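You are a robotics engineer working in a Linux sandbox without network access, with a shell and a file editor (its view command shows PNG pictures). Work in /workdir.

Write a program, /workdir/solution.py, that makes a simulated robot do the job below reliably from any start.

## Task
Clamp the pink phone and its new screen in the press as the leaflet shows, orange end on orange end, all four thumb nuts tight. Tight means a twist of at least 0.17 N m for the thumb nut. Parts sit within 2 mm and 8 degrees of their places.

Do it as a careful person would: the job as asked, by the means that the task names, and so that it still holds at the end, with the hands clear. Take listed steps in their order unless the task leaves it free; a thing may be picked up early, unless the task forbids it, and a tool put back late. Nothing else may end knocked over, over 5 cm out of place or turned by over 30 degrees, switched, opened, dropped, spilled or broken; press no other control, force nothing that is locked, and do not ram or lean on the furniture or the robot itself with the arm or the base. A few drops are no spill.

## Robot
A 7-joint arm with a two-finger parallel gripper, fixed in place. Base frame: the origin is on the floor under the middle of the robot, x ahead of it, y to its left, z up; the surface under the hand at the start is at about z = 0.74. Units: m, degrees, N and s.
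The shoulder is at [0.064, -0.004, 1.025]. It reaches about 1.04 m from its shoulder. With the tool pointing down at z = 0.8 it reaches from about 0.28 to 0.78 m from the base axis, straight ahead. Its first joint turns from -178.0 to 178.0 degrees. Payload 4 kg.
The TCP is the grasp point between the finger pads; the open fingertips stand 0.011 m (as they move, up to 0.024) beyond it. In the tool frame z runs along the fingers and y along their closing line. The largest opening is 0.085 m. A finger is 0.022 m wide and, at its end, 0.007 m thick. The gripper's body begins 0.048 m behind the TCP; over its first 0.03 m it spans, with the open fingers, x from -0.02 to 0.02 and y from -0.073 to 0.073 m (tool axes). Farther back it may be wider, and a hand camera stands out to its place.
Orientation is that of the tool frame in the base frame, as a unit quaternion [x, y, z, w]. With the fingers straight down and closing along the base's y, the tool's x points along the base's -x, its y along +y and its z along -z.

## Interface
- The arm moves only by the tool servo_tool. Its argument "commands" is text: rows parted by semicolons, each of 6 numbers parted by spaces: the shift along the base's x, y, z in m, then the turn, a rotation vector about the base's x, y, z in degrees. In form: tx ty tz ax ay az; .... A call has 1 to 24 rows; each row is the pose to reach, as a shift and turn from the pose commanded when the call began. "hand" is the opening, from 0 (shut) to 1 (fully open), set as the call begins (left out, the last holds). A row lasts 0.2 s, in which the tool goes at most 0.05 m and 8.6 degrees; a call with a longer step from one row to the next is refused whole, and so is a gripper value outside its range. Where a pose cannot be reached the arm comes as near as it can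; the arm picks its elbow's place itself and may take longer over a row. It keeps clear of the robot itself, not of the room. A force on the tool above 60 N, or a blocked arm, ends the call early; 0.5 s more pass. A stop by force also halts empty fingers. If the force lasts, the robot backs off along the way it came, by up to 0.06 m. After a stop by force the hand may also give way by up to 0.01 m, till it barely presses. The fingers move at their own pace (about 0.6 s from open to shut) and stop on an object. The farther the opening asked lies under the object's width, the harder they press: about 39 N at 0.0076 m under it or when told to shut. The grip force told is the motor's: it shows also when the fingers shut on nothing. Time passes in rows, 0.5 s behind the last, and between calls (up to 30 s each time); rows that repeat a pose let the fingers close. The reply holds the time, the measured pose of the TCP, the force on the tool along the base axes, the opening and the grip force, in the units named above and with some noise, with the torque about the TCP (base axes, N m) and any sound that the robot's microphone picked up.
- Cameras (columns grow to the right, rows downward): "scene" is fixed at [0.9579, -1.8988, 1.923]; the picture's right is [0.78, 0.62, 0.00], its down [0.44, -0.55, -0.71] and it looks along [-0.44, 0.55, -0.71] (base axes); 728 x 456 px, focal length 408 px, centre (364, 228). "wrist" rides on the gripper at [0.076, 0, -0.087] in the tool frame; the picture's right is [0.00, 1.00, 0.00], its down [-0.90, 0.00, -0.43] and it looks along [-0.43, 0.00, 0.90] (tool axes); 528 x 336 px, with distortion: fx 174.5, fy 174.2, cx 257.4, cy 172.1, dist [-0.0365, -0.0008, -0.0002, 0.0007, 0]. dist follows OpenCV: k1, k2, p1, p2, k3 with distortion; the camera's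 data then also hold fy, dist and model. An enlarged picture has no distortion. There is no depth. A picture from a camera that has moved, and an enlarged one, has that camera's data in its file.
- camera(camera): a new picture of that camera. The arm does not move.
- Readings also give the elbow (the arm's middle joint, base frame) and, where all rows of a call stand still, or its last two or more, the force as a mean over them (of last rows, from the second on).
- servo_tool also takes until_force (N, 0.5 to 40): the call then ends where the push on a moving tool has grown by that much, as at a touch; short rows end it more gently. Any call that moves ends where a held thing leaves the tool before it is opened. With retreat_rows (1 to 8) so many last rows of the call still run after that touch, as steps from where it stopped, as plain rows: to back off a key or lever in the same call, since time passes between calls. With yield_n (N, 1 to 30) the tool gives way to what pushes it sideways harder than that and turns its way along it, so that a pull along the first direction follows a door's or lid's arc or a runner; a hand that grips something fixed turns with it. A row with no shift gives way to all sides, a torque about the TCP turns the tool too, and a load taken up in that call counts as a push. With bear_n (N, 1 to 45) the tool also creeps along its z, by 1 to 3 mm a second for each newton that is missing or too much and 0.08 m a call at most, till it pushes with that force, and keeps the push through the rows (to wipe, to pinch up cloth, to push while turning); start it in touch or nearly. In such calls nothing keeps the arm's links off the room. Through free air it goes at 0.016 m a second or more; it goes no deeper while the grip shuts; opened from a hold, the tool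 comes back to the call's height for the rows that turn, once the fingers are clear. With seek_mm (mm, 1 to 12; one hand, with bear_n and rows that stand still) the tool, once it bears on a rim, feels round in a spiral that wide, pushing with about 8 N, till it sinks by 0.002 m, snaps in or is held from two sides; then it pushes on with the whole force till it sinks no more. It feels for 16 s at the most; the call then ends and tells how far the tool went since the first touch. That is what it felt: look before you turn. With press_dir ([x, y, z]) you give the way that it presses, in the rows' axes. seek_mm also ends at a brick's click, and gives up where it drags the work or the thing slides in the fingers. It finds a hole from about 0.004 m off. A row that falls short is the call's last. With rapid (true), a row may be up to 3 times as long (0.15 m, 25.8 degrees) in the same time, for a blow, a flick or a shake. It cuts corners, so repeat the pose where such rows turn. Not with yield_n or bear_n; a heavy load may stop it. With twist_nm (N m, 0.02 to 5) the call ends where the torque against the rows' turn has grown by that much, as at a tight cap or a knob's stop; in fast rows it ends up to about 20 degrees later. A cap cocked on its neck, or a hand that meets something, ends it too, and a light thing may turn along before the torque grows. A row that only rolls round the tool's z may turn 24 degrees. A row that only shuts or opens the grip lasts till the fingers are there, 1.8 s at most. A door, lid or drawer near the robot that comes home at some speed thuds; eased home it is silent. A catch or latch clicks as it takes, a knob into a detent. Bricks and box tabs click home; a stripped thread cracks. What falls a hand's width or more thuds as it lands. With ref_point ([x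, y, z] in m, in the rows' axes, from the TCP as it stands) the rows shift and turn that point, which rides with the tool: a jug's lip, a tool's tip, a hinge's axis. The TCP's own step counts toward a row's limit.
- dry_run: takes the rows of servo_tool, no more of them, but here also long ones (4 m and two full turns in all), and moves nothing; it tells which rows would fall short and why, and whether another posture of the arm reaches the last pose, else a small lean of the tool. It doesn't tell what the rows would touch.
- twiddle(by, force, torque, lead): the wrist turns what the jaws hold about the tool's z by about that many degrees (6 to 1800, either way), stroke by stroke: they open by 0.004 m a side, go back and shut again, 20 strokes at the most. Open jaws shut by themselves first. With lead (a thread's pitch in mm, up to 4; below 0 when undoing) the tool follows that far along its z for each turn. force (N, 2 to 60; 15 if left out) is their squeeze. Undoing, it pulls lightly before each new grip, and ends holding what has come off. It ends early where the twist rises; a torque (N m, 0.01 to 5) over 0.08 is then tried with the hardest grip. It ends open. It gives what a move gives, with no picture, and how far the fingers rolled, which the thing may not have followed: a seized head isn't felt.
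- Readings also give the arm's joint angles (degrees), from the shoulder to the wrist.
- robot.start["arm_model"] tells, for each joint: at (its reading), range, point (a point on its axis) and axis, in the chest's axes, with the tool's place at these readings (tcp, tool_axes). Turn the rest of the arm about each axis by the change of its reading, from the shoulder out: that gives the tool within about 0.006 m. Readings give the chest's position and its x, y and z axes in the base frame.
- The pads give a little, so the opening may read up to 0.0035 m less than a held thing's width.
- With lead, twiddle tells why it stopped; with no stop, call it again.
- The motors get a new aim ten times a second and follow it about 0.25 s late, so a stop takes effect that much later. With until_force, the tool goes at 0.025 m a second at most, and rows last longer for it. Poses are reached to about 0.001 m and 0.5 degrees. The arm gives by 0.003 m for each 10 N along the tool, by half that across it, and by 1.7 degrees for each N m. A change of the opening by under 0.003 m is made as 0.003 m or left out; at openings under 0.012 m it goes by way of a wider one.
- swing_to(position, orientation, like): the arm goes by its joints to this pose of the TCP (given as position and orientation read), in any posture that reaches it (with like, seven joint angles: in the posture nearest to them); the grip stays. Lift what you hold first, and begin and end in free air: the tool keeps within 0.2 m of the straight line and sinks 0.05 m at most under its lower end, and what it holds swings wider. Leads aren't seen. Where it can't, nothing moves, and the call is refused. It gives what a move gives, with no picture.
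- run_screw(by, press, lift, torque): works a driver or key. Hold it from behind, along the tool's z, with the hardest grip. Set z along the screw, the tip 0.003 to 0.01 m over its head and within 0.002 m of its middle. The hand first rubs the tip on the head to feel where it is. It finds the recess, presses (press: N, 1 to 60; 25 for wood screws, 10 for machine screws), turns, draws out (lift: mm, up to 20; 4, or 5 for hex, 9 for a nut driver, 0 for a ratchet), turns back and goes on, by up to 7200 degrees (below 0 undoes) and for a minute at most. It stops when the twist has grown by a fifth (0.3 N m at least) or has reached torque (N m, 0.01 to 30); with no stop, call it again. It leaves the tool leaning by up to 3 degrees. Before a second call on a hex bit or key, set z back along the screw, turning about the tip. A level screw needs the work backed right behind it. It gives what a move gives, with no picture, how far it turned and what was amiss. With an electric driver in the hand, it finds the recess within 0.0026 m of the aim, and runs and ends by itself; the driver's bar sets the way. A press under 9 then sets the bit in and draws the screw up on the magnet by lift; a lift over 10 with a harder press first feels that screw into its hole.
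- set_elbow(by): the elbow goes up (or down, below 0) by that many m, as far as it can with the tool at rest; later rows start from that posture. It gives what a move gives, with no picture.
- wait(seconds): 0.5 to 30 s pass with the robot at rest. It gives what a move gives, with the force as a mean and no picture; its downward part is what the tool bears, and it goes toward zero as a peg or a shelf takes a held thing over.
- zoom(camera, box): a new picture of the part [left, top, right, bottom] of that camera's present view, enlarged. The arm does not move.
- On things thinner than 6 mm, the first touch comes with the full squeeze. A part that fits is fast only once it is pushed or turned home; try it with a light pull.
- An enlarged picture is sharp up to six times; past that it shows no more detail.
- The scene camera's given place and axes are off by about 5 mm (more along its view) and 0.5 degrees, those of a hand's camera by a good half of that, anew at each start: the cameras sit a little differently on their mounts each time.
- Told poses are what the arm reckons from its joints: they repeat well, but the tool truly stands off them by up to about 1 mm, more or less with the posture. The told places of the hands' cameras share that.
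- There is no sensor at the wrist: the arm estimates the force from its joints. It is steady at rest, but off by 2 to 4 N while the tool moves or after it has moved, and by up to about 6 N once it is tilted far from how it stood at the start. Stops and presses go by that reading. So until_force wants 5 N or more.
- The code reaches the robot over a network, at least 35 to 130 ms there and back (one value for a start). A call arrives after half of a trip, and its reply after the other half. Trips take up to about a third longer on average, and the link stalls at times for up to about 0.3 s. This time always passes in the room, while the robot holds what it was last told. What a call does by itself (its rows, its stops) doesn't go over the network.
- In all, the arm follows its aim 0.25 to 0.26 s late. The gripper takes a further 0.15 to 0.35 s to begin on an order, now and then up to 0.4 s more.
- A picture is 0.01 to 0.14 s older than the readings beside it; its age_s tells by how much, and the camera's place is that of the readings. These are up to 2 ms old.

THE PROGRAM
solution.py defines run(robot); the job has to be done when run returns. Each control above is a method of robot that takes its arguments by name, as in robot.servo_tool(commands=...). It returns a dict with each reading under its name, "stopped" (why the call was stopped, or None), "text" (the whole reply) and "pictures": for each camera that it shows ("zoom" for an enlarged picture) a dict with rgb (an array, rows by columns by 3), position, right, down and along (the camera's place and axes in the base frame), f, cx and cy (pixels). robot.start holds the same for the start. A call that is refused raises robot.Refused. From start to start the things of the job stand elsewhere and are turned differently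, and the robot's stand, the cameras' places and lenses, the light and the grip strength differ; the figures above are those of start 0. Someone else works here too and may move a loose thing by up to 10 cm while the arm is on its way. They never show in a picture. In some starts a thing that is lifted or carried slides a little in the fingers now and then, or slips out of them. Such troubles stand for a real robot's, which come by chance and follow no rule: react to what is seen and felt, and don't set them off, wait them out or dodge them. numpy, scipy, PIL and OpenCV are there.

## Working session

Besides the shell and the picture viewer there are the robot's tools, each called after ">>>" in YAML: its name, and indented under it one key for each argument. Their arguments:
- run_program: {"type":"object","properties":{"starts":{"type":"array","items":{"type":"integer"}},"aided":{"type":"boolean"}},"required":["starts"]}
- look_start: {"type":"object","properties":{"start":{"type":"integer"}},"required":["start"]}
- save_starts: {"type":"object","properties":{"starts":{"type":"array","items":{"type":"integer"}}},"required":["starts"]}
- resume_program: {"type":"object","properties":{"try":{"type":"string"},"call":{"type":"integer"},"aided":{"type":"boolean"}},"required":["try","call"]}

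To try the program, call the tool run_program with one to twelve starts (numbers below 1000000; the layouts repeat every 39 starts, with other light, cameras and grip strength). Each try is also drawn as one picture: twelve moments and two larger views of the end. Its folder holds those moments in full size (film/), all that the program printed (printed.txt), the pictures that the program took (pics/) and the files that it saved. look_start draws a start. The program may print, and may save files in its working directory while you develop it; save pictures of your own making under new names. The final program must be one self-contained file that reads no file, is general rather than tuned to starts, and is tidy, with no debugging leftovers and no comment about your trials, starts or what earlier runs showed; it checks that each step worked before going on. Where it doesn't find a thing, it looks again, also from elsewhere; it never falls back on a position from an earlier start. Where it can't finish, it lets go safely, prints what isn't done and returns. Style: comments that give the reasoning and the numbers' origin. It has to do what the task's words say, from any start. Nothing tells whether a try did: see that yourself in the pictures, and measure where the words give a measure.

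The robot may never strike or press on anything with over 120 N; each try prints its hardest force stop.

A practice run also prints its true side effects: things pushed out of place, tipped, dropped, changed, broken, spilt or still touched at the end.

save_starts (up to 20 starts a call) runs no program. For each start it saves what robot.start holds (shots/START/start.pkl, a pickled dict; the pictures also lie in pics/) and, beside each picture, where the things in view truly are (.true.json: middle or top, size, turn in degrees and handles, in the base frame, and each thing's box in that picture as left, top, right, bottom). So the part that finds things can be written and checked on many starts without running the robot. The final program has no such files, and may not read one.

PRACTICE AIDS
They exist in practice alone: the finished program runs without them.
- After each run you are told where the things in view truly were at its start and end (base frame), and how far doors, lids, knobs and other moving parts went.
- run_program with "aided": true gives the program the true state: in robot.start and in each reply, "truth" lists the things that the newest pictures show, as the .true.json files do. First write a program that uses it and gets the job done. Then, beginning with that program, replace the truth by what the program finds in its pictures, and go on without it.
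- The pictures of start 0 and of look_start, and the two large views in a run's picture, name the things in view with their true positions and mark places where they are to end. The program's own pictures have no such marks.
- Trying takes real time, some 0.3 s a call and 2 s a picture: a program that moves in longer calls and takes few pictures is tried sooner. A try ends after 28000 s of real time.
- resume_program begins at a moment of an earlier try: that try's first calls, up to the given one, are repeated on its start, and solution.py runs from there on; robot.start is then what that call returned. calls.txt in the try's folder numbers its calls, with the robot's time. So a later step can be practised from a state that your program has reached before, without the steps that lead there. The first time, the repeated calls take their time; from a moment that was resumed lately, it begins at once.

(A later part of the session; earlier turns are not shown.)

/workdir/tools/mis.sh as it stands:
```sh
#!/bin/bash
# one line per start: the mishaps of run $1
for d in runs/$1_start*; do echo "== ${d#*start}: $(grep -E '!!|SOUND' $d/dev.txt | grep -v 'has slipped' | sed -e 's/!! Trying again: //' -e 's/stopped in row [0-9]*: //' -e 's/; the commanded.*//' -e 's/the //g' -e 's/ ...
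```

>>> run_program:
  starts: [28,29,30,31,32,34,35,36,37,38]
  aided: true

```text
start 28: the program ran to its end; ended at 65 s after 42 calls; force stops 0; side effects: none; picture: runs/030_start28/film.png
truly, at the start (base frame, m): corner block middle [0.406, 0.17, 0.749], turned 30.0 degrees; corner block middle [0.322, 0.311, 0.749], turned 63.0 degrees; corner block middle [0.57, 0.12, 0.754], turned 168.0 degrees; corner block middle [0.763, 0.211, 0.754], turned -119.0 degrees; open pink phone middle [0.236, 0.419, 0.755], turned -50.0 degrees; new glass screen middle [0.309, 0.479, 0.753], turned -50.0 degrees; pressure plate middle [0.382, 0.54, 0.757], turned -50.0 degrees; clamp bar middle [0.656, 0.235, 0.756], turned -45.0 degrees; clamp bar middle [0.695, 0.274, 0.756], turned -45.0 degrees; spring buffer middle [0.516, 0.137, 0.75], turned 168.0 degrees; spring buffer middle [0.406, 0.271, 0.745], turned -10.0 degrees; spring buffer middle [0.56, 0.292, 0.748], turned 28.0 degrees; spring buffer middle [0.605, 0.015, 0.745], turned -48.0 degrees; thumb nut middle [0.443, 0.213, 0.747], turned 53.0 degrees; thumb nut middle [0.806, 0.269, 0.747], turned -169.0 degrees; thumb nut middle [0.573, 0.424, 0.747], turned -100.0 degrees
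truly, at the end (base frame, m): corner block middle [0.763, 0.211, 0.754], turned -119.0 degrees; open pink phone middle [0.236, 0.419, 0.755], turned -50.0 degrees; new glass screen middle [0.309, 0.479, 0.753], turned -50.0 degrees; pressure plate middle [0.382, 0.54, 0.757], turned -50.0 degrees; clamp bar middle [0.656, 0.235, 0.756], turned -45.0 degrees; clamp bar middle [0.695, 0.274, 0.756], turned -45.0 degrees; spring buffer middle [0.56, 0.292, 0.748], turned 28.0 degrees; thumb nut middle [0.806, 0.269, 0.747], turned -169.0 degrees; thumb nut middle [0.573, 0.424, 0.747], turned -100.0 degrees; clamp parts board middle [0.61, 0.189, 0.746], turned -45.0 degrees; upper shell middle [0.842, 0.081, 0.755], turned -45.0 degrees; small battery middle [0.672, -0.014, 0.756], turned -45.0 degrees; control board middle [0.773, 0.012, 0.755], turned -45.0 degrees; shell parts board middle [0.776, 0.016, 0.746], turned -45.0 degrees; screen press base middle [0.47, 0.357, 0.772], turned -45.0 degrees; press leaflet middle [0.674, 0.518, 0.873], turned -46.0 degrees
cpu 19 mishaps 1 ['[42] !! Traceback (most recent call last):\n  File "solution.']

start 29: the program ran to its end; ended at 66 s after 42 calls; force stops 0; side effects: none; picture: runs/030_start29/film.png
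truly, at the start (base frame, m): corner block middle [0.344, 0.213, 0.749], turned 50.0 degrees; corner block middle [0.771, 0.231, 0.754], turned 146.0 degrees; corner block middle [0.591, 0.035, 0.754], turned 21.0 degrees; corner block middle [0.506, 0.069, 0.752], turned -118.0 degrees; open pink phone middle [0.218, 0.419, 0.755], turned -49.0 degrees; new glass screen middle [0.289, 0.482, 0.753], turned -49.0 degrees; pressure plate middle [0.361, 0.544, 0.757], turned -49.0 degrees; clamp bar middle [0.656, 0.241, 0.756], turned -46.0 degrees; clamp bar middle [0.695, 0.279, 0.756], turned -46.0 degrees; spring buffer middle [0.591, 0.381, 0.745], turned 1.0 degrees; spring buffer middle [0.527, 0.218, 0.75], turned -68.0 degrees; spring buffer middle [0.741, 0.202, 0.75], turned -53.0 degrees; spring buffer middle [0.545, -0.007, 0.745], turned 85.0 degrees; thumb nut middle [0.328, 0.262, 0.747], turned -89.0 degrees; thumb nut middle [0.492, 0.116, 0.752], turned 144.0 degrees; thumb nut middle [0.538, 0.443, 0.747], turned -96.0 degrees
truly, at the end (base frame, m): corner block middle [0.771, 0.231, 0.754], turned 146.0 degrees; open pink phone middle [0.218, 0.419, 0.755], turned -49.0 degrees; new glass screen middle [0.289, 0.482, 0.753], turned -49.0 degrees; pressure plate middle [0.361, 0.544, 0.757], turned -49.0 degrees; clamp bar middle [0.656, 0.241, 0.756], turned -46.0 degrees; clamp bar middle [0.695, 0.279, 0.756], turned -46.0 degrees; spring buffer middle [0.591, 0.381, 0.745], turned 1.0 degrees; spring buffer middle [0.527, 0.218, 0.75], turned -68.0 degrees; spring buffer middle [0.741, 0.202, 0.75], turned -53.0 degrees; thumb nut middle [0.538, 0.443, 0.747], turned -96.0 degrees; clamp parts board middle [0.609, 0.196, 0.746],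 turned -46.0 degrees; upper shell middle [0.842, 0.082, 0.755], turned -45.0 degrees; small battery middle [0.672, -0.014, 0.756], turned -45.0 degrees; control board middle [0.773, 0.012, 0.755], turned -45.0 degrees; shell parts board middle [0.776, 0.016, 0.746], turned -45.0 degrees; screen press base middle [0.47, 0.357, 0.772], turned -45.0 degrees
cpu 17 mishaps 1 ['[42] !! Traceback (most recent call last):\n  File "solution.']

start 30: the program ran to its end; ended at 66 s after 42 calls; force stops 0; side effects: none; picture: runs/030_start30/film.png
truly, at the start (base frame, m): corner block middle [0.415, 0.129, 0.749], turned 17.0 degrees; corner block middle [0.719, 0.311, 0.753], turned 52.0 degrees; corner block middle [0.524, 0.279, 0.754], turned 115.0 degrees; corner block middle [0.523, 0.057, 0.752], turned -23.0 degrees; open pink phone middle [0.212, 0.455, 0.755], turned -45.0 degrees; new glass screen middle [0.28, 0.522, 0.753], turned -45.0 degrees; pressure plate middle [0.347, 0.589, 0.757], turned -45.0 degrees; clamp bar middle [0.634, 0.263, 0.756], turned -44.0 degrees; clamp bar middle [0.672, 0.302, 0.756], turned -44.0 degrees; spring buffer middle [0.323, 0.258, 0.745], turned 111.0 degrees; spring buffer middle [0.676, 0.185, 0.75], turned 39.0 degrees; spring buffer middle [0.329, 0.326, 0.745], turned -161.0 degrees; spring buffer middle [0.288, 0.341, 0.745], turned -147.0 degrees; thumb nut middle [0.486, 0.493, 0.747], turned -112.0 degrees; thumb nut middle [0.578, 0.352, 0.752], turned -122.0 degrees; thumb nut middle [0.579, 0.075, 0.752], turned -167.0 degrees
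truly, at the end (base frame, m): corner block middle [0.719, 0.311, 0.753], turned 52.0 degrees; open pink phone middle [0.212, 0.455, 0.755], turned -45.0 degrees; new glass screen middle [0.28, 0.522, 0.753], turned -45.0 degrees; pressure plate middle [0.347, 0.589, 0.757], turned -45.0 degrees; clamp bar middle [0.634, 0.263, 0.756], turned -44.0 degrees; clamp bar middle [0.672, 0.302, 0.756], turned -44.0 degrees; spring buffer middle [0.676, 0.185, 0.75], turned 39.0 degrees; thumb nut middle [0.486, 0.493, 0.747], turned -112.0 degrees; thumb nut middle [0.578, 0.352, 0.752], turned -122.0 degrees; thumb nut middle [0.617, 0.374, 0.752], turned -56.0 degrees; clamp parts board middle [0.589, 0.216, 0.746], turned -44.0 degrees; upper shell middle [0.807, 0.117, 0.755], turned -45.0 degrees; small battery middle [0.636, 0.021, 0.756], turned -45.0 degrees; control board middle [0.738, 0.047, 0.755], turned -45.0 degrees; shell parts board middle [0.741, 0.051, 0.746], turned -45.0 degrees; screen press base middle [0.435, 0.392, 0.772], turned -45.0 degrees
cpu 18 mishaps 1 ['[42] !! Traceback (most recent call last):\n  File "solution.']

start 31: the program ran to its end; ended at 65 s after 42 calls; force stops 0; side effects: none; picture: runs/030_start31/film.png
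truly, at the start (base frame, m): corner block middle [0.734, 0.321, 0.754], turned -164.0 degrees; corner block middle [0.604, 0.209, 0.754], turned 13.0 degrees; open pink phone middle [0.213, 0.52, 0.755], turned -44.0 degrees; new glass screen middle [0.279, 0.589, 0.753], turned -44.0 degrees; pressure plate middle [0.344, 0.658, 0.757], turned -44.0 degrees; clamp bar middle [0.621, 0.341, 0.756], turned -45.0 degrees; clamp bar middle [0.66, 0.38, 0.756], turned -45.0 degrees; spring buffer middle [0.359, 0.396, 0.745], turned 15.0 degrees; spring buffer middle [0.467, 0.249, 0.75], turned -141.0 degrees; thumb nut middle [0.506, 0.553, 0.747], turned -6.0 degrees; thumb nut middle [0.481, 0.325, 0.752], turned 71.0 degrees; thumb nut middle [0.309, 0.33, 0.747], turned 46.0 degrees; screen parts board middle [0.279, 0.589, 0.746], turned -44.0 degrees; screen press base middle [0.435, 0.463, 0.772], turned -45.0 degrees; board cleaner bottle middle [-0.186, 0.54, 1.034], turned 45.0 degrees
truly, at the end (base frame, m): corner block middle [0.734, 0.321, 0.754], turned -164.0 degrees; corner block middle [0.604, 0.209, 0.754], turned 13.0 degrees; open pink phone middle [0.213, 0.52, 0.755], turned -44.0 degrees; new glass screen middle [0.279, 0.589, 0.753], turned -44.0 degrees; pressure plate middle [0.344, 0.658, 0.757], turned -44.0 degrees; clamp bar middle [0.621, 0.341, 0.756], turned -45.0 degrees; clamp bar middle [0.66, 0.38, 0.756], turned -45.0 degrees; thumb nut middle [0.506, 0.553, 0.747], turned -6.0 degrees; clamp parts board middle [0.575, 0.295, 0.746], turned -45.0 degrees; upper shell middle [0.807, 0.187, 0.755], turned -45.0 degrees; small battery middle [0.636, 0.092, 0.756], turned -45.0 degrees; control board middle [0.738, 0.118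, 0.755], turned -45.0 degrees; shell parts board middle [0.741, 0.122, 0.746], turned -45.0 degrees; screen press base middle [0.435, 0.463, 0.772], turned -45.0 degrees; press leaflet middle [0.604, 0.662, 0.873], turned -45.0 degrees
cpu 17 mishaps 1 ['[42] !! Traceback (most recent call last):\n  File "solution.']

start 32: the program ran to its end; ended at 65 s after 43 calls; force stops 0; side effects: none; picture: runs/030_start32/film.png
truly, at the start (base frame, m): corner block middle [0.332, 0.141, 0.749], turned 91.0 degrees; corner block middle [0.234, 0.355, 0.749], turned 62.0 degrees; corner block middle [0.445, 0.266, 0.754], turned 71.0 degrees; corner block middle [0.719, 0.338, 0.749], turned 180.0 degrees; open pink phone middle [0.145, 0.464, 0.755], turned -44.0 degrees; new glass screen middle [0.212, 0.531, 0.753], turned -44.0 degrees; pressure plate middle [0.278, 0.599, 0.757], turned -44.0 degrees; clamp bar middle [0.55, 0.27, 0.756], turned -45.0 degrees; clamp bar middle [0.589, 0.309, 0.756], turned -45.0 degrees; spring buffer middle [0.411, 0.173, 0.75], turned 105.0 degrees; spring buffer middle [0.249, 0.291, 0.745], turned 94.0 degrees; spring buffer middle [0.452, 0.142, 0.75], turned 89.0 degrees; spring buffer middle [0.362, 0.268, 0.745], turned -79.0 degrees; thumb nut middle [0.49, 0.127, 0.752], turned -139.0 degrees; thumb nut middle [0.291, 0.246, 0.747], turned 139.0 degrees; thumb nut middle [0.607, 0.162, 0.747], turned 26.0 degrees
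truly, at the end (base frame, m): corner block middle [0.234, 0.355, 0.749], turned 62.0 degrees; corner block middle [0.445, 0.266, 0.754], turned 71.0 degrees; corner block middle [0.719, 0.338, 0.749], turned 180.0 degrees; open pink phone middle [0.145, 0.464, 0.755], turned -44.0 degrees; new glass screen middle [0.212, 0.531, 0.753], turned -44.0 degrees; pressure plate middle [0.278, 0.599, 0.757], turned -44.0 degrees; clamp bar middle [0.55, 0.27, 0.756], turned -45.0 degrees; clamp bar middle [0.589, 0.309, 0.756], turned -45.0 degrees; spring buffer middle [0.452, 0.142, 0.75], turned 89.0 degrees; thumb nut middle [0.49, 0.127, 0.752], turned -139.0 degrees; thumb nut middle [0.607, 0.162, 0.747], turned 26.0 degrees; thumb nut middle [0.465, 0.075, 0.752], turned -170.0 degrees; upper shell middle [0.736, 0.117, 0.755], turned -45.0 degrees; clamp parts board middle [0.504, 0.224, 0.746], turned -45.0 degrees; control board middle [0.667, 0.048, 0.755], turned -45.0 degrees; shell parts board middle [0.67, 0.051, 0.746], turned -45.0 degrees
cpu 18 mishaps 1 ['[43] !! Traceback (most recent call last):\n  File "solution.']

start 34: the program ran to its end; ended at 62 s after 42 calls; force stops 0; side effects: none; picture: runs/030_start34/film.png
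truly, at the start (base frame, m): corner block middle [0.402, 0.191, 0.749], turned -93.0 degrees; corner block middle [0.287, 0.206, 0.749], turned -29.0 degrees; corner block middle [0.371, 0.238, 0.749], turned -152.0 degrees; corner block middle [0.566, -0.01, 0.753], turned 65.0 degrees; open pink phone middle [0.208, 0.371, 0.755], turned -46.0 degrees; new glass screen middle [0.277, 0.437, 0.753], turned -46.0 degrees; pressure plate middle [0.345, 0.502, 0.757], turned -46.0 degrees; clamp bar middle [0.623, 0.2, 0.756], turned -46.0 degrees; clamp bar middle [0.662, 0.239, 0.756], turned -46.0 degrees; spring buffer middle [0.385, 0.106, 0.745], turned 80.0 degrees; spring buffer middle [0.335, 0.183, 0.745], turned -37.0 degrees; thumb nut middle [0.348, 0.279, 0.747], turned -130.0 degrees; thumb nut middle [0.291, 0.27, 0.747], turned -22.0 degrees; thumb nut middle [0.448, 0.017, 0.747], turned -143.0 degrees; thumb nut middle [0.479, 0.105, 0.752], turned -145.0 degrees; screen parts board middle [0.277, 0.437, 0.746], turned -46.0 degrees
truly, at the end (base frame, m): open pink phone middle [0.208, 0.371, 0.755], turned -46.0 degrees; new glass screen middle [0.277, 0.437, 0.753], turned -46.0 degrees; pressure plate middle [0.345, 0.502, 0.757], turned -46.0 degrees; clamp bar middle [0.623, 0.2, 0.756], turned -46.0 degrees; clamp bar middle [0.662, 0.239, 0.756], turned -46.0 degrees; spring buffer middle [0.535, 0.387, 0.745], turned -160.0 degrees; clamp parts board middle [0.576, 0.155, 0.746], turned -46.0 degrees; upper shell middle [0.807, 0.046, 0.755], turned -45.0 degrees; small battery middle [0.636, -0.049, 0.756], turned -45.0 degrees; control board middle [0.738, -0.023, 0.755], turned -45.0 degrees; screen press base middle [0.435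, 0.322, 0.772], turned -45.0 degrees; shell parts board middle [0.741, -0.02, 0.746], turned -45.0 degrees; press leaflet middle [0.61, 0.502, 0.873], turned -45.0 degrees
cpu 18 mishaps 1 ['[42] !! Traceback (most recent call last):\n  File "solution.']

start 35: the program ran to its end; ended at 65 s after 42 calls; force stops 0; side effects: none; picture: runs/030_start35/film.png
truly, at the start (base frame, m): corner block middle [0.441, 0.116, 0.749], turned 134.0 degrees; corner block middle [0.622, 0.163, 0.754], turned 4.0 degrees; corner block middle [0.357, 0.235, 0.749], turned -55.0 degrees; open pink phone middle [0.235, 0.429, 0.755], turned -47.0 degrees; new glass screen middle [0.304, 0.495, 0.753], turned -47.0 degrees; pressure plate middle [0.373, 0.56, 0.757], turned -47.0 degrees; clamp bar middle [0.656, 0.235, 0.756], turned -45.0 degrees; clamp bar middle [0.695, 0.274, 0.756], turned -45.0 degrees; spring buffer middle [0.331, 0.27, 0.745], turned -159.0 degrees; thumb nut middle [0.764, 0.208, 0.752], turned -130.0 degrees; thumb nut middle [0.567, -0.004, 0.747], turned 53.0 degrees; screen parts board middle [0.304, 0.495, 0.746], turned -47.0 degrees; board cleaner bottle middle [-0.151, 0.433, 1.034], turned 45.0 degrees; screen press base middle [0.47, 0.357, 0.772], turned -45.0 degrees
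truly, at the end (base frame, m): corner block middle [0.441, 0.116, 0.749], turned 134.0 degrees; corner block middle [0.622, 0.163, 0.754], turned 4.0 degrees; open pink phone middle [0.235, 0.429, 0.755], turned -47.0 degrees; new glass screen middle [0.304, 0.495, 0.753], turned -47.0 degrees; pressure plate middle [0.373, 0.56, 0.757], turned -47.0 degrees; clamp bar middle [0.656, 0.235, 0.756], turned -45.0 degrees; clamp bar middle [0.695, 0.274, 0.756], turned -45.0 degrees; spring buffer middle [0.749, 0.3, 0.745], turned -149.0 degrees; spring buffer middle [0.727, 0.181, 0.75], turned -113.0 degrees; thumb nut middle [0.764, 0.208, 0.752], turned -130.0 degrees; clamp parts board middle [0.61, 0.189, 0.746], turned -45.0 degrees; upper shell middle [0.842, 0.081, 0.755], turned -45.0 degrees; small battery middle [0.672, -0.014, 0.756], turned -45.0 degrees; control board middle [0.773, 0.012, 0.755], turned -45.0 degrees; shell parts board middle [0.776, 0.016, 0.746], turned -45.0 degrees; screen press base middle [0.47, 0.357, 0.772], turned -45.0 degrees
cpu 18 mishaps 1 ['[42] !! Traceback (most recent call last):\n  File "solution.']

start 36: the program ran to its end; ended at 64 s after 42 calls; force stops 0; side effects: none; picture: runs/030_start36/film.png
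truly, at the start (base frame, m): corner block middle [0.78, 0.3, 0.749], turned 172.0 degrees; corner block middle [0.6, 0.299, 0.754], turned -151.0 degrees; corner block middle [0.736, 0.216, 0.752], turned 141.0 degrees; corner block middle [0.505, -0.005, 0.752], turned -163.0 degrees; open pink phone middle [0.208, 0.389, 0.755], turned -45.0 degrees; new glass screen middle [0.275, 0.456, 0.753], turned -45.0 degrees; pressure plate middle [0.342, 0.524, 0.757], turned -45.0 degrees; clamp bar middle [0.621, 0.2, 0.756], turned -45.0 degrees; clamp bar middle [0.66, 0.239, 0.756], turned -45.0 degrees; spring buffer middle [0.275, 0.267, 0.745], turned -64.0 degrees; spring buffer middle [0.485, 0.416, 0.745], turned 108.0 degrees; spring buffer middle [0.571, -0.014, 0.745], turned 78.0 degrees; thumb nut middle [0.449, 0.022, 0.747], turned -24.0 degrees; thumb nut middle [0.523, -0.053, 0.747], turned 25.0 degrees; thumb nut middle [0.541, 0.202, 0.752], turned 170.0 degrees; thumb nut middle [0.563, 0.108, 0.752], turned -137.0 degrees
truly, at the end (base frame, m): corner block middle [0.78, 0.3, 0.749], turned 172.0 degrees; corner block middle [0.6, 0.299, 0.754], turned -151.0 degrees; corner block middle [0.736, 0.216, 0.752], turned 141.0 degrees; open pink phone middle [0.208, 0.389, 0.755], turned -45.0 degrees; new glass screen middle [0.275, 0.456, 0.753], turned -45.0 degrees; pressure plate middle [0.342, 0.524, 0.757], turned -45.0 degrees; clamp bar middle [0.621, 0.2, 0.756], turned -45.0 degrees; clamp bar middle [0.66, 0.239, 0.756], turned -45.0 degrees; spring buffer middle [0.621, 0.037, 0.745], turned -83.0 degrees; spring buffer middle [0.485, 0.416, 0.745], turned 108.0 degrees; clamp parts board middle [0.575, 0.154, 0.746], turned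 -45.0 degrees; upper shell middle [0.807, 0.046, 0.755], turned -45.0 degrees; small battery middle [0.636, -0.049, 0.756], turned -45.0 degrees; screen press base middle [0.435, 0.322, 0.772], turned -45.0 degrees; control board middle [0.738, -0.023, 0.755], turned -45.0 degrees; shell parts board middle [0.741, -0.02, 0.746], turned -45.0 degrees
cpu 18 mishaps 1 ['[42] !! Traceback (most recent call last):\n  File "solution.']

start 37: the program ran to its end; ended at 64 s after 44 calls; force stops 0; side effects: none; picture: runs/030_start37/film.png
truly, at the start (base frame, m): corner block middle [0.327, 0.317, 0.749], turned -145.0 degrees; corner block middle [0.519, 0.515, 0.749], turned 153.0 degrees; corner block middle [0.412, 0.282, 0.749], turned 168.0 degrees; corner block middle [0.52, 0.292, 0.754], turned 98.0 degrees; open pink phone middle [0.242, 0.499, 0.755], turned -51.0 degrees; new glass screen middle [0.315, 0.559, 0.753], turned -51.0 degrees; pressure plate middle [0.389, 0.619, 0.757], turned -51.0 degrees; clamp bar middle [0.656, 0.306, 0.756], turned -45.0 degrees; clamp bar middle [0.695, 0.345, 0.756], turned -45.0 degrees; thumb nut middle [0.541, 0.23, 0.752], turned 171.0 degrees; thumb nut middle [0.619, 0.248, 0.752], turned -41.0 degrees; thumb nut middle [0.606, 0.447, 0.747], turned 35.0 degrees; board cleaner bottle middle [-0.151, 0.504, 1.034], turned 45.0 degrees; screen parts board middle [0.315, 0.559, 0.746], turned -51.0 degrees; screen press base middle [0.47, 0.428, 0.772], turned -45.0 degrees
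truly, at the end (base frame, m): corner block middle [0.519, 0.515, 0.749], turned 153.0 degrees; open pink phone middle [0.242, 0.499, 0.755], turned -51.0 degrees; new glass screen middle [0.315, 0.559, 0.753], turned -51.0 degrees; pressure plate middle [0.389, 0.619, 0.757], turned -51.0 degrees; clamp bar middle [0.656, 0.306, 0.756], turned -45.0 degrees; clamp bar middle [0.695, 0.345, 0.756], turned -45.0 degrees; spring buffer middle [0.718, 0.227, 0.75], turned 14.0 degrees; spring buffer middle [0.584, 0.272, 0.75], turned 159.0 degrees; thumb nut middle [0.606, 0.447, 0.747], turned 35.0 degrees; clamp parts board middle [0.61, 0.26, 0.746], turned -45.0 degrees; upper shell middle [0.842, 0.152, 0.755], turned -45.0 degrees; small battery middle [0.672, 0.057, 0.756], turned -45.0 degrees; control board middle [0.773, 0.083, 0.755], turned -45.0 degrees; shell parts board middle [0.776, 0.087, 0.746], turned -45.0 degrees; screen press base middle [0.47, 0.428, 0.772], turned -45.0 degrees; press leaflet middle [0.649, 0.607, 0.873], turned -45.0 degrees
cpu 18 mishaps 1 ['[44] !! Traceback (most recent call last):\n  File "solution.']

start 38: the program ran to its end; ended at 64 s after 43 calls; force stops 0; side effects: none; picture: runs/030_start38/film.png
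truly, at the start (base frame, m): corner block middle [0.497, 0.477, 0.749], turned 165.0 degrees; corner block middle [0.56, 0.268, 0.754], turned -92.0 degrees; corner block middle [0.36, 0.275, 0.749], turned 171.0 degrees; corner block middle [0.431, 0.116, 0.749], turned -136.0 degrees; open pink phone middle [0.181, 0.451, 0.755], turned -41.0 degrees; new glass screen middle [0.243, 0.522, 0.753], turned -41.0 degrees; pressure plate middle [0.306, 0.594, 0.757], turned -41.0 degrees; clamp bar middle [0.629, 0.266, 0.756], turned -44.0 degrees; clamp bar middle [0.667, 0.305, 0.756], turned -44.0 degrees; spring buffer middle [0.289, 0.299, 0.745], turned -93.0 degrees; thumb nut middle [0.65, 0.161, 0.752], turned -5.0 degrees; thumb nut middle [0.319, 0.374, 0.747], turned -117.0 degrees; thumb nut middle [0.577, 0.359, 0.752], turned 52.0 degrees; screen parts board middle [0.243, 0.522, 0.746], turned -41.0 degrees; board cleaner bottle middle [-0.186, 0.469, 1.034], turned 45.0 degrees; screen press base middle [0.435, 0.393, 0.772], turned -45.0 degrees
truly, at the end (base frame, m): corner block middle [0.497, 0.477, 0.749], turned 165.0 degrees; open pink phone middle [0.181, 0.451, 0.755], turned -41.0 degrees; new glass screen middle [0.243, 0.522, 0.753], turned -41.0 degrees; pressure plate middle [0.306, 0.594, 0.757], turned -41.0 degrees; clamp bar middle [0.629, 0.266, 0.756], turned -44.0 degrees; clamp bar middle [0.667, 0.305, 0.756], turned -44.0 degrees; spring buffer middle [0.455, 0.52, 0.745], turned 140.0 degrees; spring buffer middle [0.574, 0.428, 0.745], turned 64.0 degrees; thumb nut middle [0.65, 0.161, 0.752], turned -5.0 degrees; thumb nut middle [0.577, 0.359, 0.752], turned 52.0 degrees; clamp parts board middle [0.584, 0.219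, 0.746], turned -44.0 degrees; upper shell middle [0.807, 0.117, 0.755], turned -45.0 degrees; small battery middle [0.636, 0.021, 0.756], turned -45.0 degrees; control board middle [0.737, 0.048, 0.755], turned -45.0 degrees; shell parts board middle [0.741, 0.051, 0.746], turned -45.0 degrees; screen press base middle [0.435, 0.393, 0.772], turned -45.0 degrees
cpu 19 mishaps 1 ['[43] !! Traceback (most recent call last):\n  File "solution.']
```

```bash
cd /workdir; tools/mis.sh 030 | cut -c1-500
```

```text
== 28: [42] !! Traceback (most recent call last): 
== 29: [42] !! Traceback (most recent call last): 
== 30: [42] !! Traceback (most recent call last): 
== 31: [42] !! Traceback (most recent call last): 
== 32: [43] !! Traceback (most recent call last): 
== 34: [42] !! Traceback (most recent call last): 
== 35: [42] !! Traceback (most recent call last): 
== 36: [42] !! Traceback (most recent call last): 
== 37: [44] !! Traceback (most recent call last): 
== 38: [43] !! Traceback (most recent call last): 
```

```bash
cd /workdir && tail -20 runs/030_start28/dev.txt; tail -20 runs/030_start28/printed.txt; wc -l src/*.py; cat src/z_debug.py
```

```text
[42] !! Traceback (most recent call last):
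  File "solution.py", line 1809, in run
    try: _run(SPY)
         ~~~~^^^^^
  File "solution.py", line 1728, in run
    job.work()
    ~~~~~~~~^^
  File "solution.py", line 1712, in work
    self.persist(self.survey)
    ~~~~~~~~~~~~^^^^^^^^^^^^^
  File "solution.py", line 1701, in persist
    return action(*arguments)
  File "solution.py", line 1400, in survey
    self.take_stock(views, {seat.kind for seat in self.missing()}, tumbled=False)
    ~~~~~~~~~~~~~~~^^^^^^^^^^^^^^^^^^^^^^^^^^^^^^^^^^^^^^^^^^^^^^^^^^^^^^^^^^^^^^
  File "solution.py", line 1771, in g
    r = f(*a, **k); after(r, *a, **k); return r
                    ~~~~~^^^^^^^^^^^^
TypeError: <lambda>() got an unexpected keyword argument 'tumbled'

cpu 19 mishaps 1 ['[42] !! Traceback (most recent call last):\n  File "solution.']
    6 src/0_head.py
  171 src/a_geometry.py
  109 src/b_kit.py
  259 src/c_vision.py
  238 src/d_finding.py
  172 src/e_arm.py
  317 src/f_bench.py
  460 src/g_job.py
   82 src/z_debug.py
 1814 total


# ================================================================ DEV ONLY
import pickle, time, traceback
np.set_printoptions(precision=2, suppress=True, linewidth=200)
class Spy:
    def __init__(s, robot):
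        s.r = robot; s.start = robot.start; s.Refused = robot.Refused; s.log = [('start', {}, robot.start)]; s.truth = []; s.n = 0
    def __getattr__(s, name):
        def call(**kw):
            s.n += 1
            try: o = getattr(s.r, name)(**kw)
            except s.Refused as e:
                s.log.append((name, kw, str(e))); D('REFUSED', name, str(e)[:200]); raise
            s.log.append((name, kw, o))
            if name == 'zoom': s.truth = o.get('truth') or []
            if o.get('stopped') and 'as much as was asked' not in o['stopped']: D('  stopped', name, o['stopped'][:150])
            for l in o.get('text', '').split('\n'):
                if 'sound' in l or 'heard' in l: D('  SOUND', l[:100])
            return o
        return call
LINES = []
SPY = None
def D(*a):
    t = '[%d] ' % SPY.n + ' '.join(('%.2f' % x if isinstance(x, (float, np.floating)) else str(x)) for x in a); LINES.append(t)
    if type(SPY.r).__name__ == 'Fake': _print(t)
_print = print
def print(*a):
    D('!!', *a)
NAMES = {'corner block': BLOCK, 'thumb nut': NUT, 'spring buffer': BUFFER, 'clamp bar': BAR, 'open pink phone': PHONE, 'new glass screen': SCREEN, 'pressure plate': PLATE}
def versus(kind, pose, axes=np.eye(3)):
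    ts = [t for t in SPY.truth if NAMES.get(t['name']) is kind]
    if not ts: return ''
    t = min(ts, key=lambda t: norm(np.array(t['centre']) * 1000 - pose[:3, 3]))
    return 'err %s tilt %.0f/%s' % (((pose[:3, 3] - np.array(t['centre']) * 1000) @ axes).round(1), arc(pose[2, 2]), t['tilt'])
def wrap(cls, name, after):
    f = getattr(cls, name)
    def g(*a, **k):
        r = f(*a, **k); after(r, *a, **k); return r
    setattr(cls, name, g)
FITS = []
_fit = fit
def fit(*a, **k):
    r = _fit(*a, **k); FITS.append(r); return r
_settle = settle
SETTLED = []
def settle(*a, **k):
    n = len(FITS); r = _settle(*a, **k); del FITS[n:]; SETTLED.append(r); return r
wrap(Job, 'measure_press', lambda r, j: D('press', j.bench.press[:3, 3], bearing(j.bench.press[:3, 0]), 'support', FITS[-1].support, 'lens', j.arm.lens.error[:3, 3], j.arm.lens.white))
wrap(Job, 'take_stock', lambda r, j, *a: D('stock', [(p.kind.name[-5:], int(100 * p.likeness), *carry(inverse(j.bench.press), p.place)[:2].round().astype(int).tolist()) for p in j.bench.loose if p.kind in a[1]].__repr__().replace(' ', '').replace(chr(39), ''), 'mats', len(j.bench.mats),
     'leaf', [carry(inverse(j.bench.press) @ f, [[-h, 0, 0], [h, 0, 0]])[:, :2].round().astype(int).ravel().tolist() for h, f in j.bench.leaflets]))
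wrap(Job, 'locate', lambda r, j, p, v: D(' locate', p.kind.name, len(v), SETTLED[-1].support, 'raw z', SETTLED[-1].pose[2, 3] - p.pose[2, 3], 'tilt', arc(SETTLED[-1].pose[2, 2]), versus(p.kind, p.pose)))
wrap(Job, 'take', lambda r, j, p, s, v: D(' took', p.kind.name, 'lean %.0f' % arc(-j.arm.pose[2, 2]), 'pitch %.0f' % arc(-j.grasp[2, 2]), inverse(j.grasp)[:3, 3], j.arm.opening, j.arm.squeeze, np.round(j.arm.reply['joint angles']).astype(int)))
_cg = Job.check_grasp
def cg(j):
    g = j.grasp; n = len(FITS)
    try: _cg(j)
    finally:
        e = j.arm.pose @ inverse(g); A = j.arm.pose[:3, :3]
        f = lambda r: '%s %s %.2f %.0f' % ((r.pose[:3, 3] - e[:3, 3]) @ A, (rotvec(r.pose[:3, :3] @ e[:3, :3].T) @ A).round(1), r.support, r.score) if r.pose is not None else None
        D(' hand kept', f(FITS[n]), '| slid', f(max(FITS[n+1:], key=lambda r: r.score)), versus(j.held, j.arm.pose @ inverse(j.grasp), A))
Job.check_grasp = cg
_cp = Job.check_press
def cp(j, s):
    n = len(FITS)
    try: return _cp(j, s)
    finally:
        r = FITS[n] if len(FITS) > n else FITS[-1]; D(' press', (inverse(j.bench.press) @ r.pose)[:3, 3], bearing(r.pose[:3, 0]) - bearing(j.bench.press[:3, 0]), r.support)
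Job.check_press = cp
wrap(Job, 'set_in', lambda r, j, s, t: D(' set_in', r, (j.arm.pose[:3, 3] - t[:3, 3]), rotvec(j.arm.pose[:3, :3] @ t[:3, :3].T), 'F', j.arm.reply['contact_force']))
wrap(Job, 'sits', lambda r, j, s: D(' SITS', s.kind.name, r, FITS[-1].support, FITS[-1].pose[:3, 3] - (j.bench.press @ s.pose)[:3, 3], versus(s.kind, j.bench.press @ s.pose)))
wrap(Arm, 'note', lambda r, a, o: D('  twiddle', o['fingers rolled'], o['strokes'], a.pose[:3, 3], o['contact_force']) if 'strokes' in o else None)
_run = run
def run(robot):
    global SPY
    SPY = Spy(robot); t0 = time.process_time()
    try: _run(SPY)
    except Exception: print(traceback.format_exc()[-900:])
    finally:
        if type(robot).__name__ != 'Fake':
            open('dev.txt', 'w').write('\n'.join(LINES) + '\n'); pickle.dump(SPY.log, open('log.pkl', 'wb'))
        _print('cpu %.0f' % (time.process_time() - t0), 'mishaps', sum('!!' in l for l in LINES), [l[:60] for l in LINES if 'Not done' in l or 'Traceback' in l])
```

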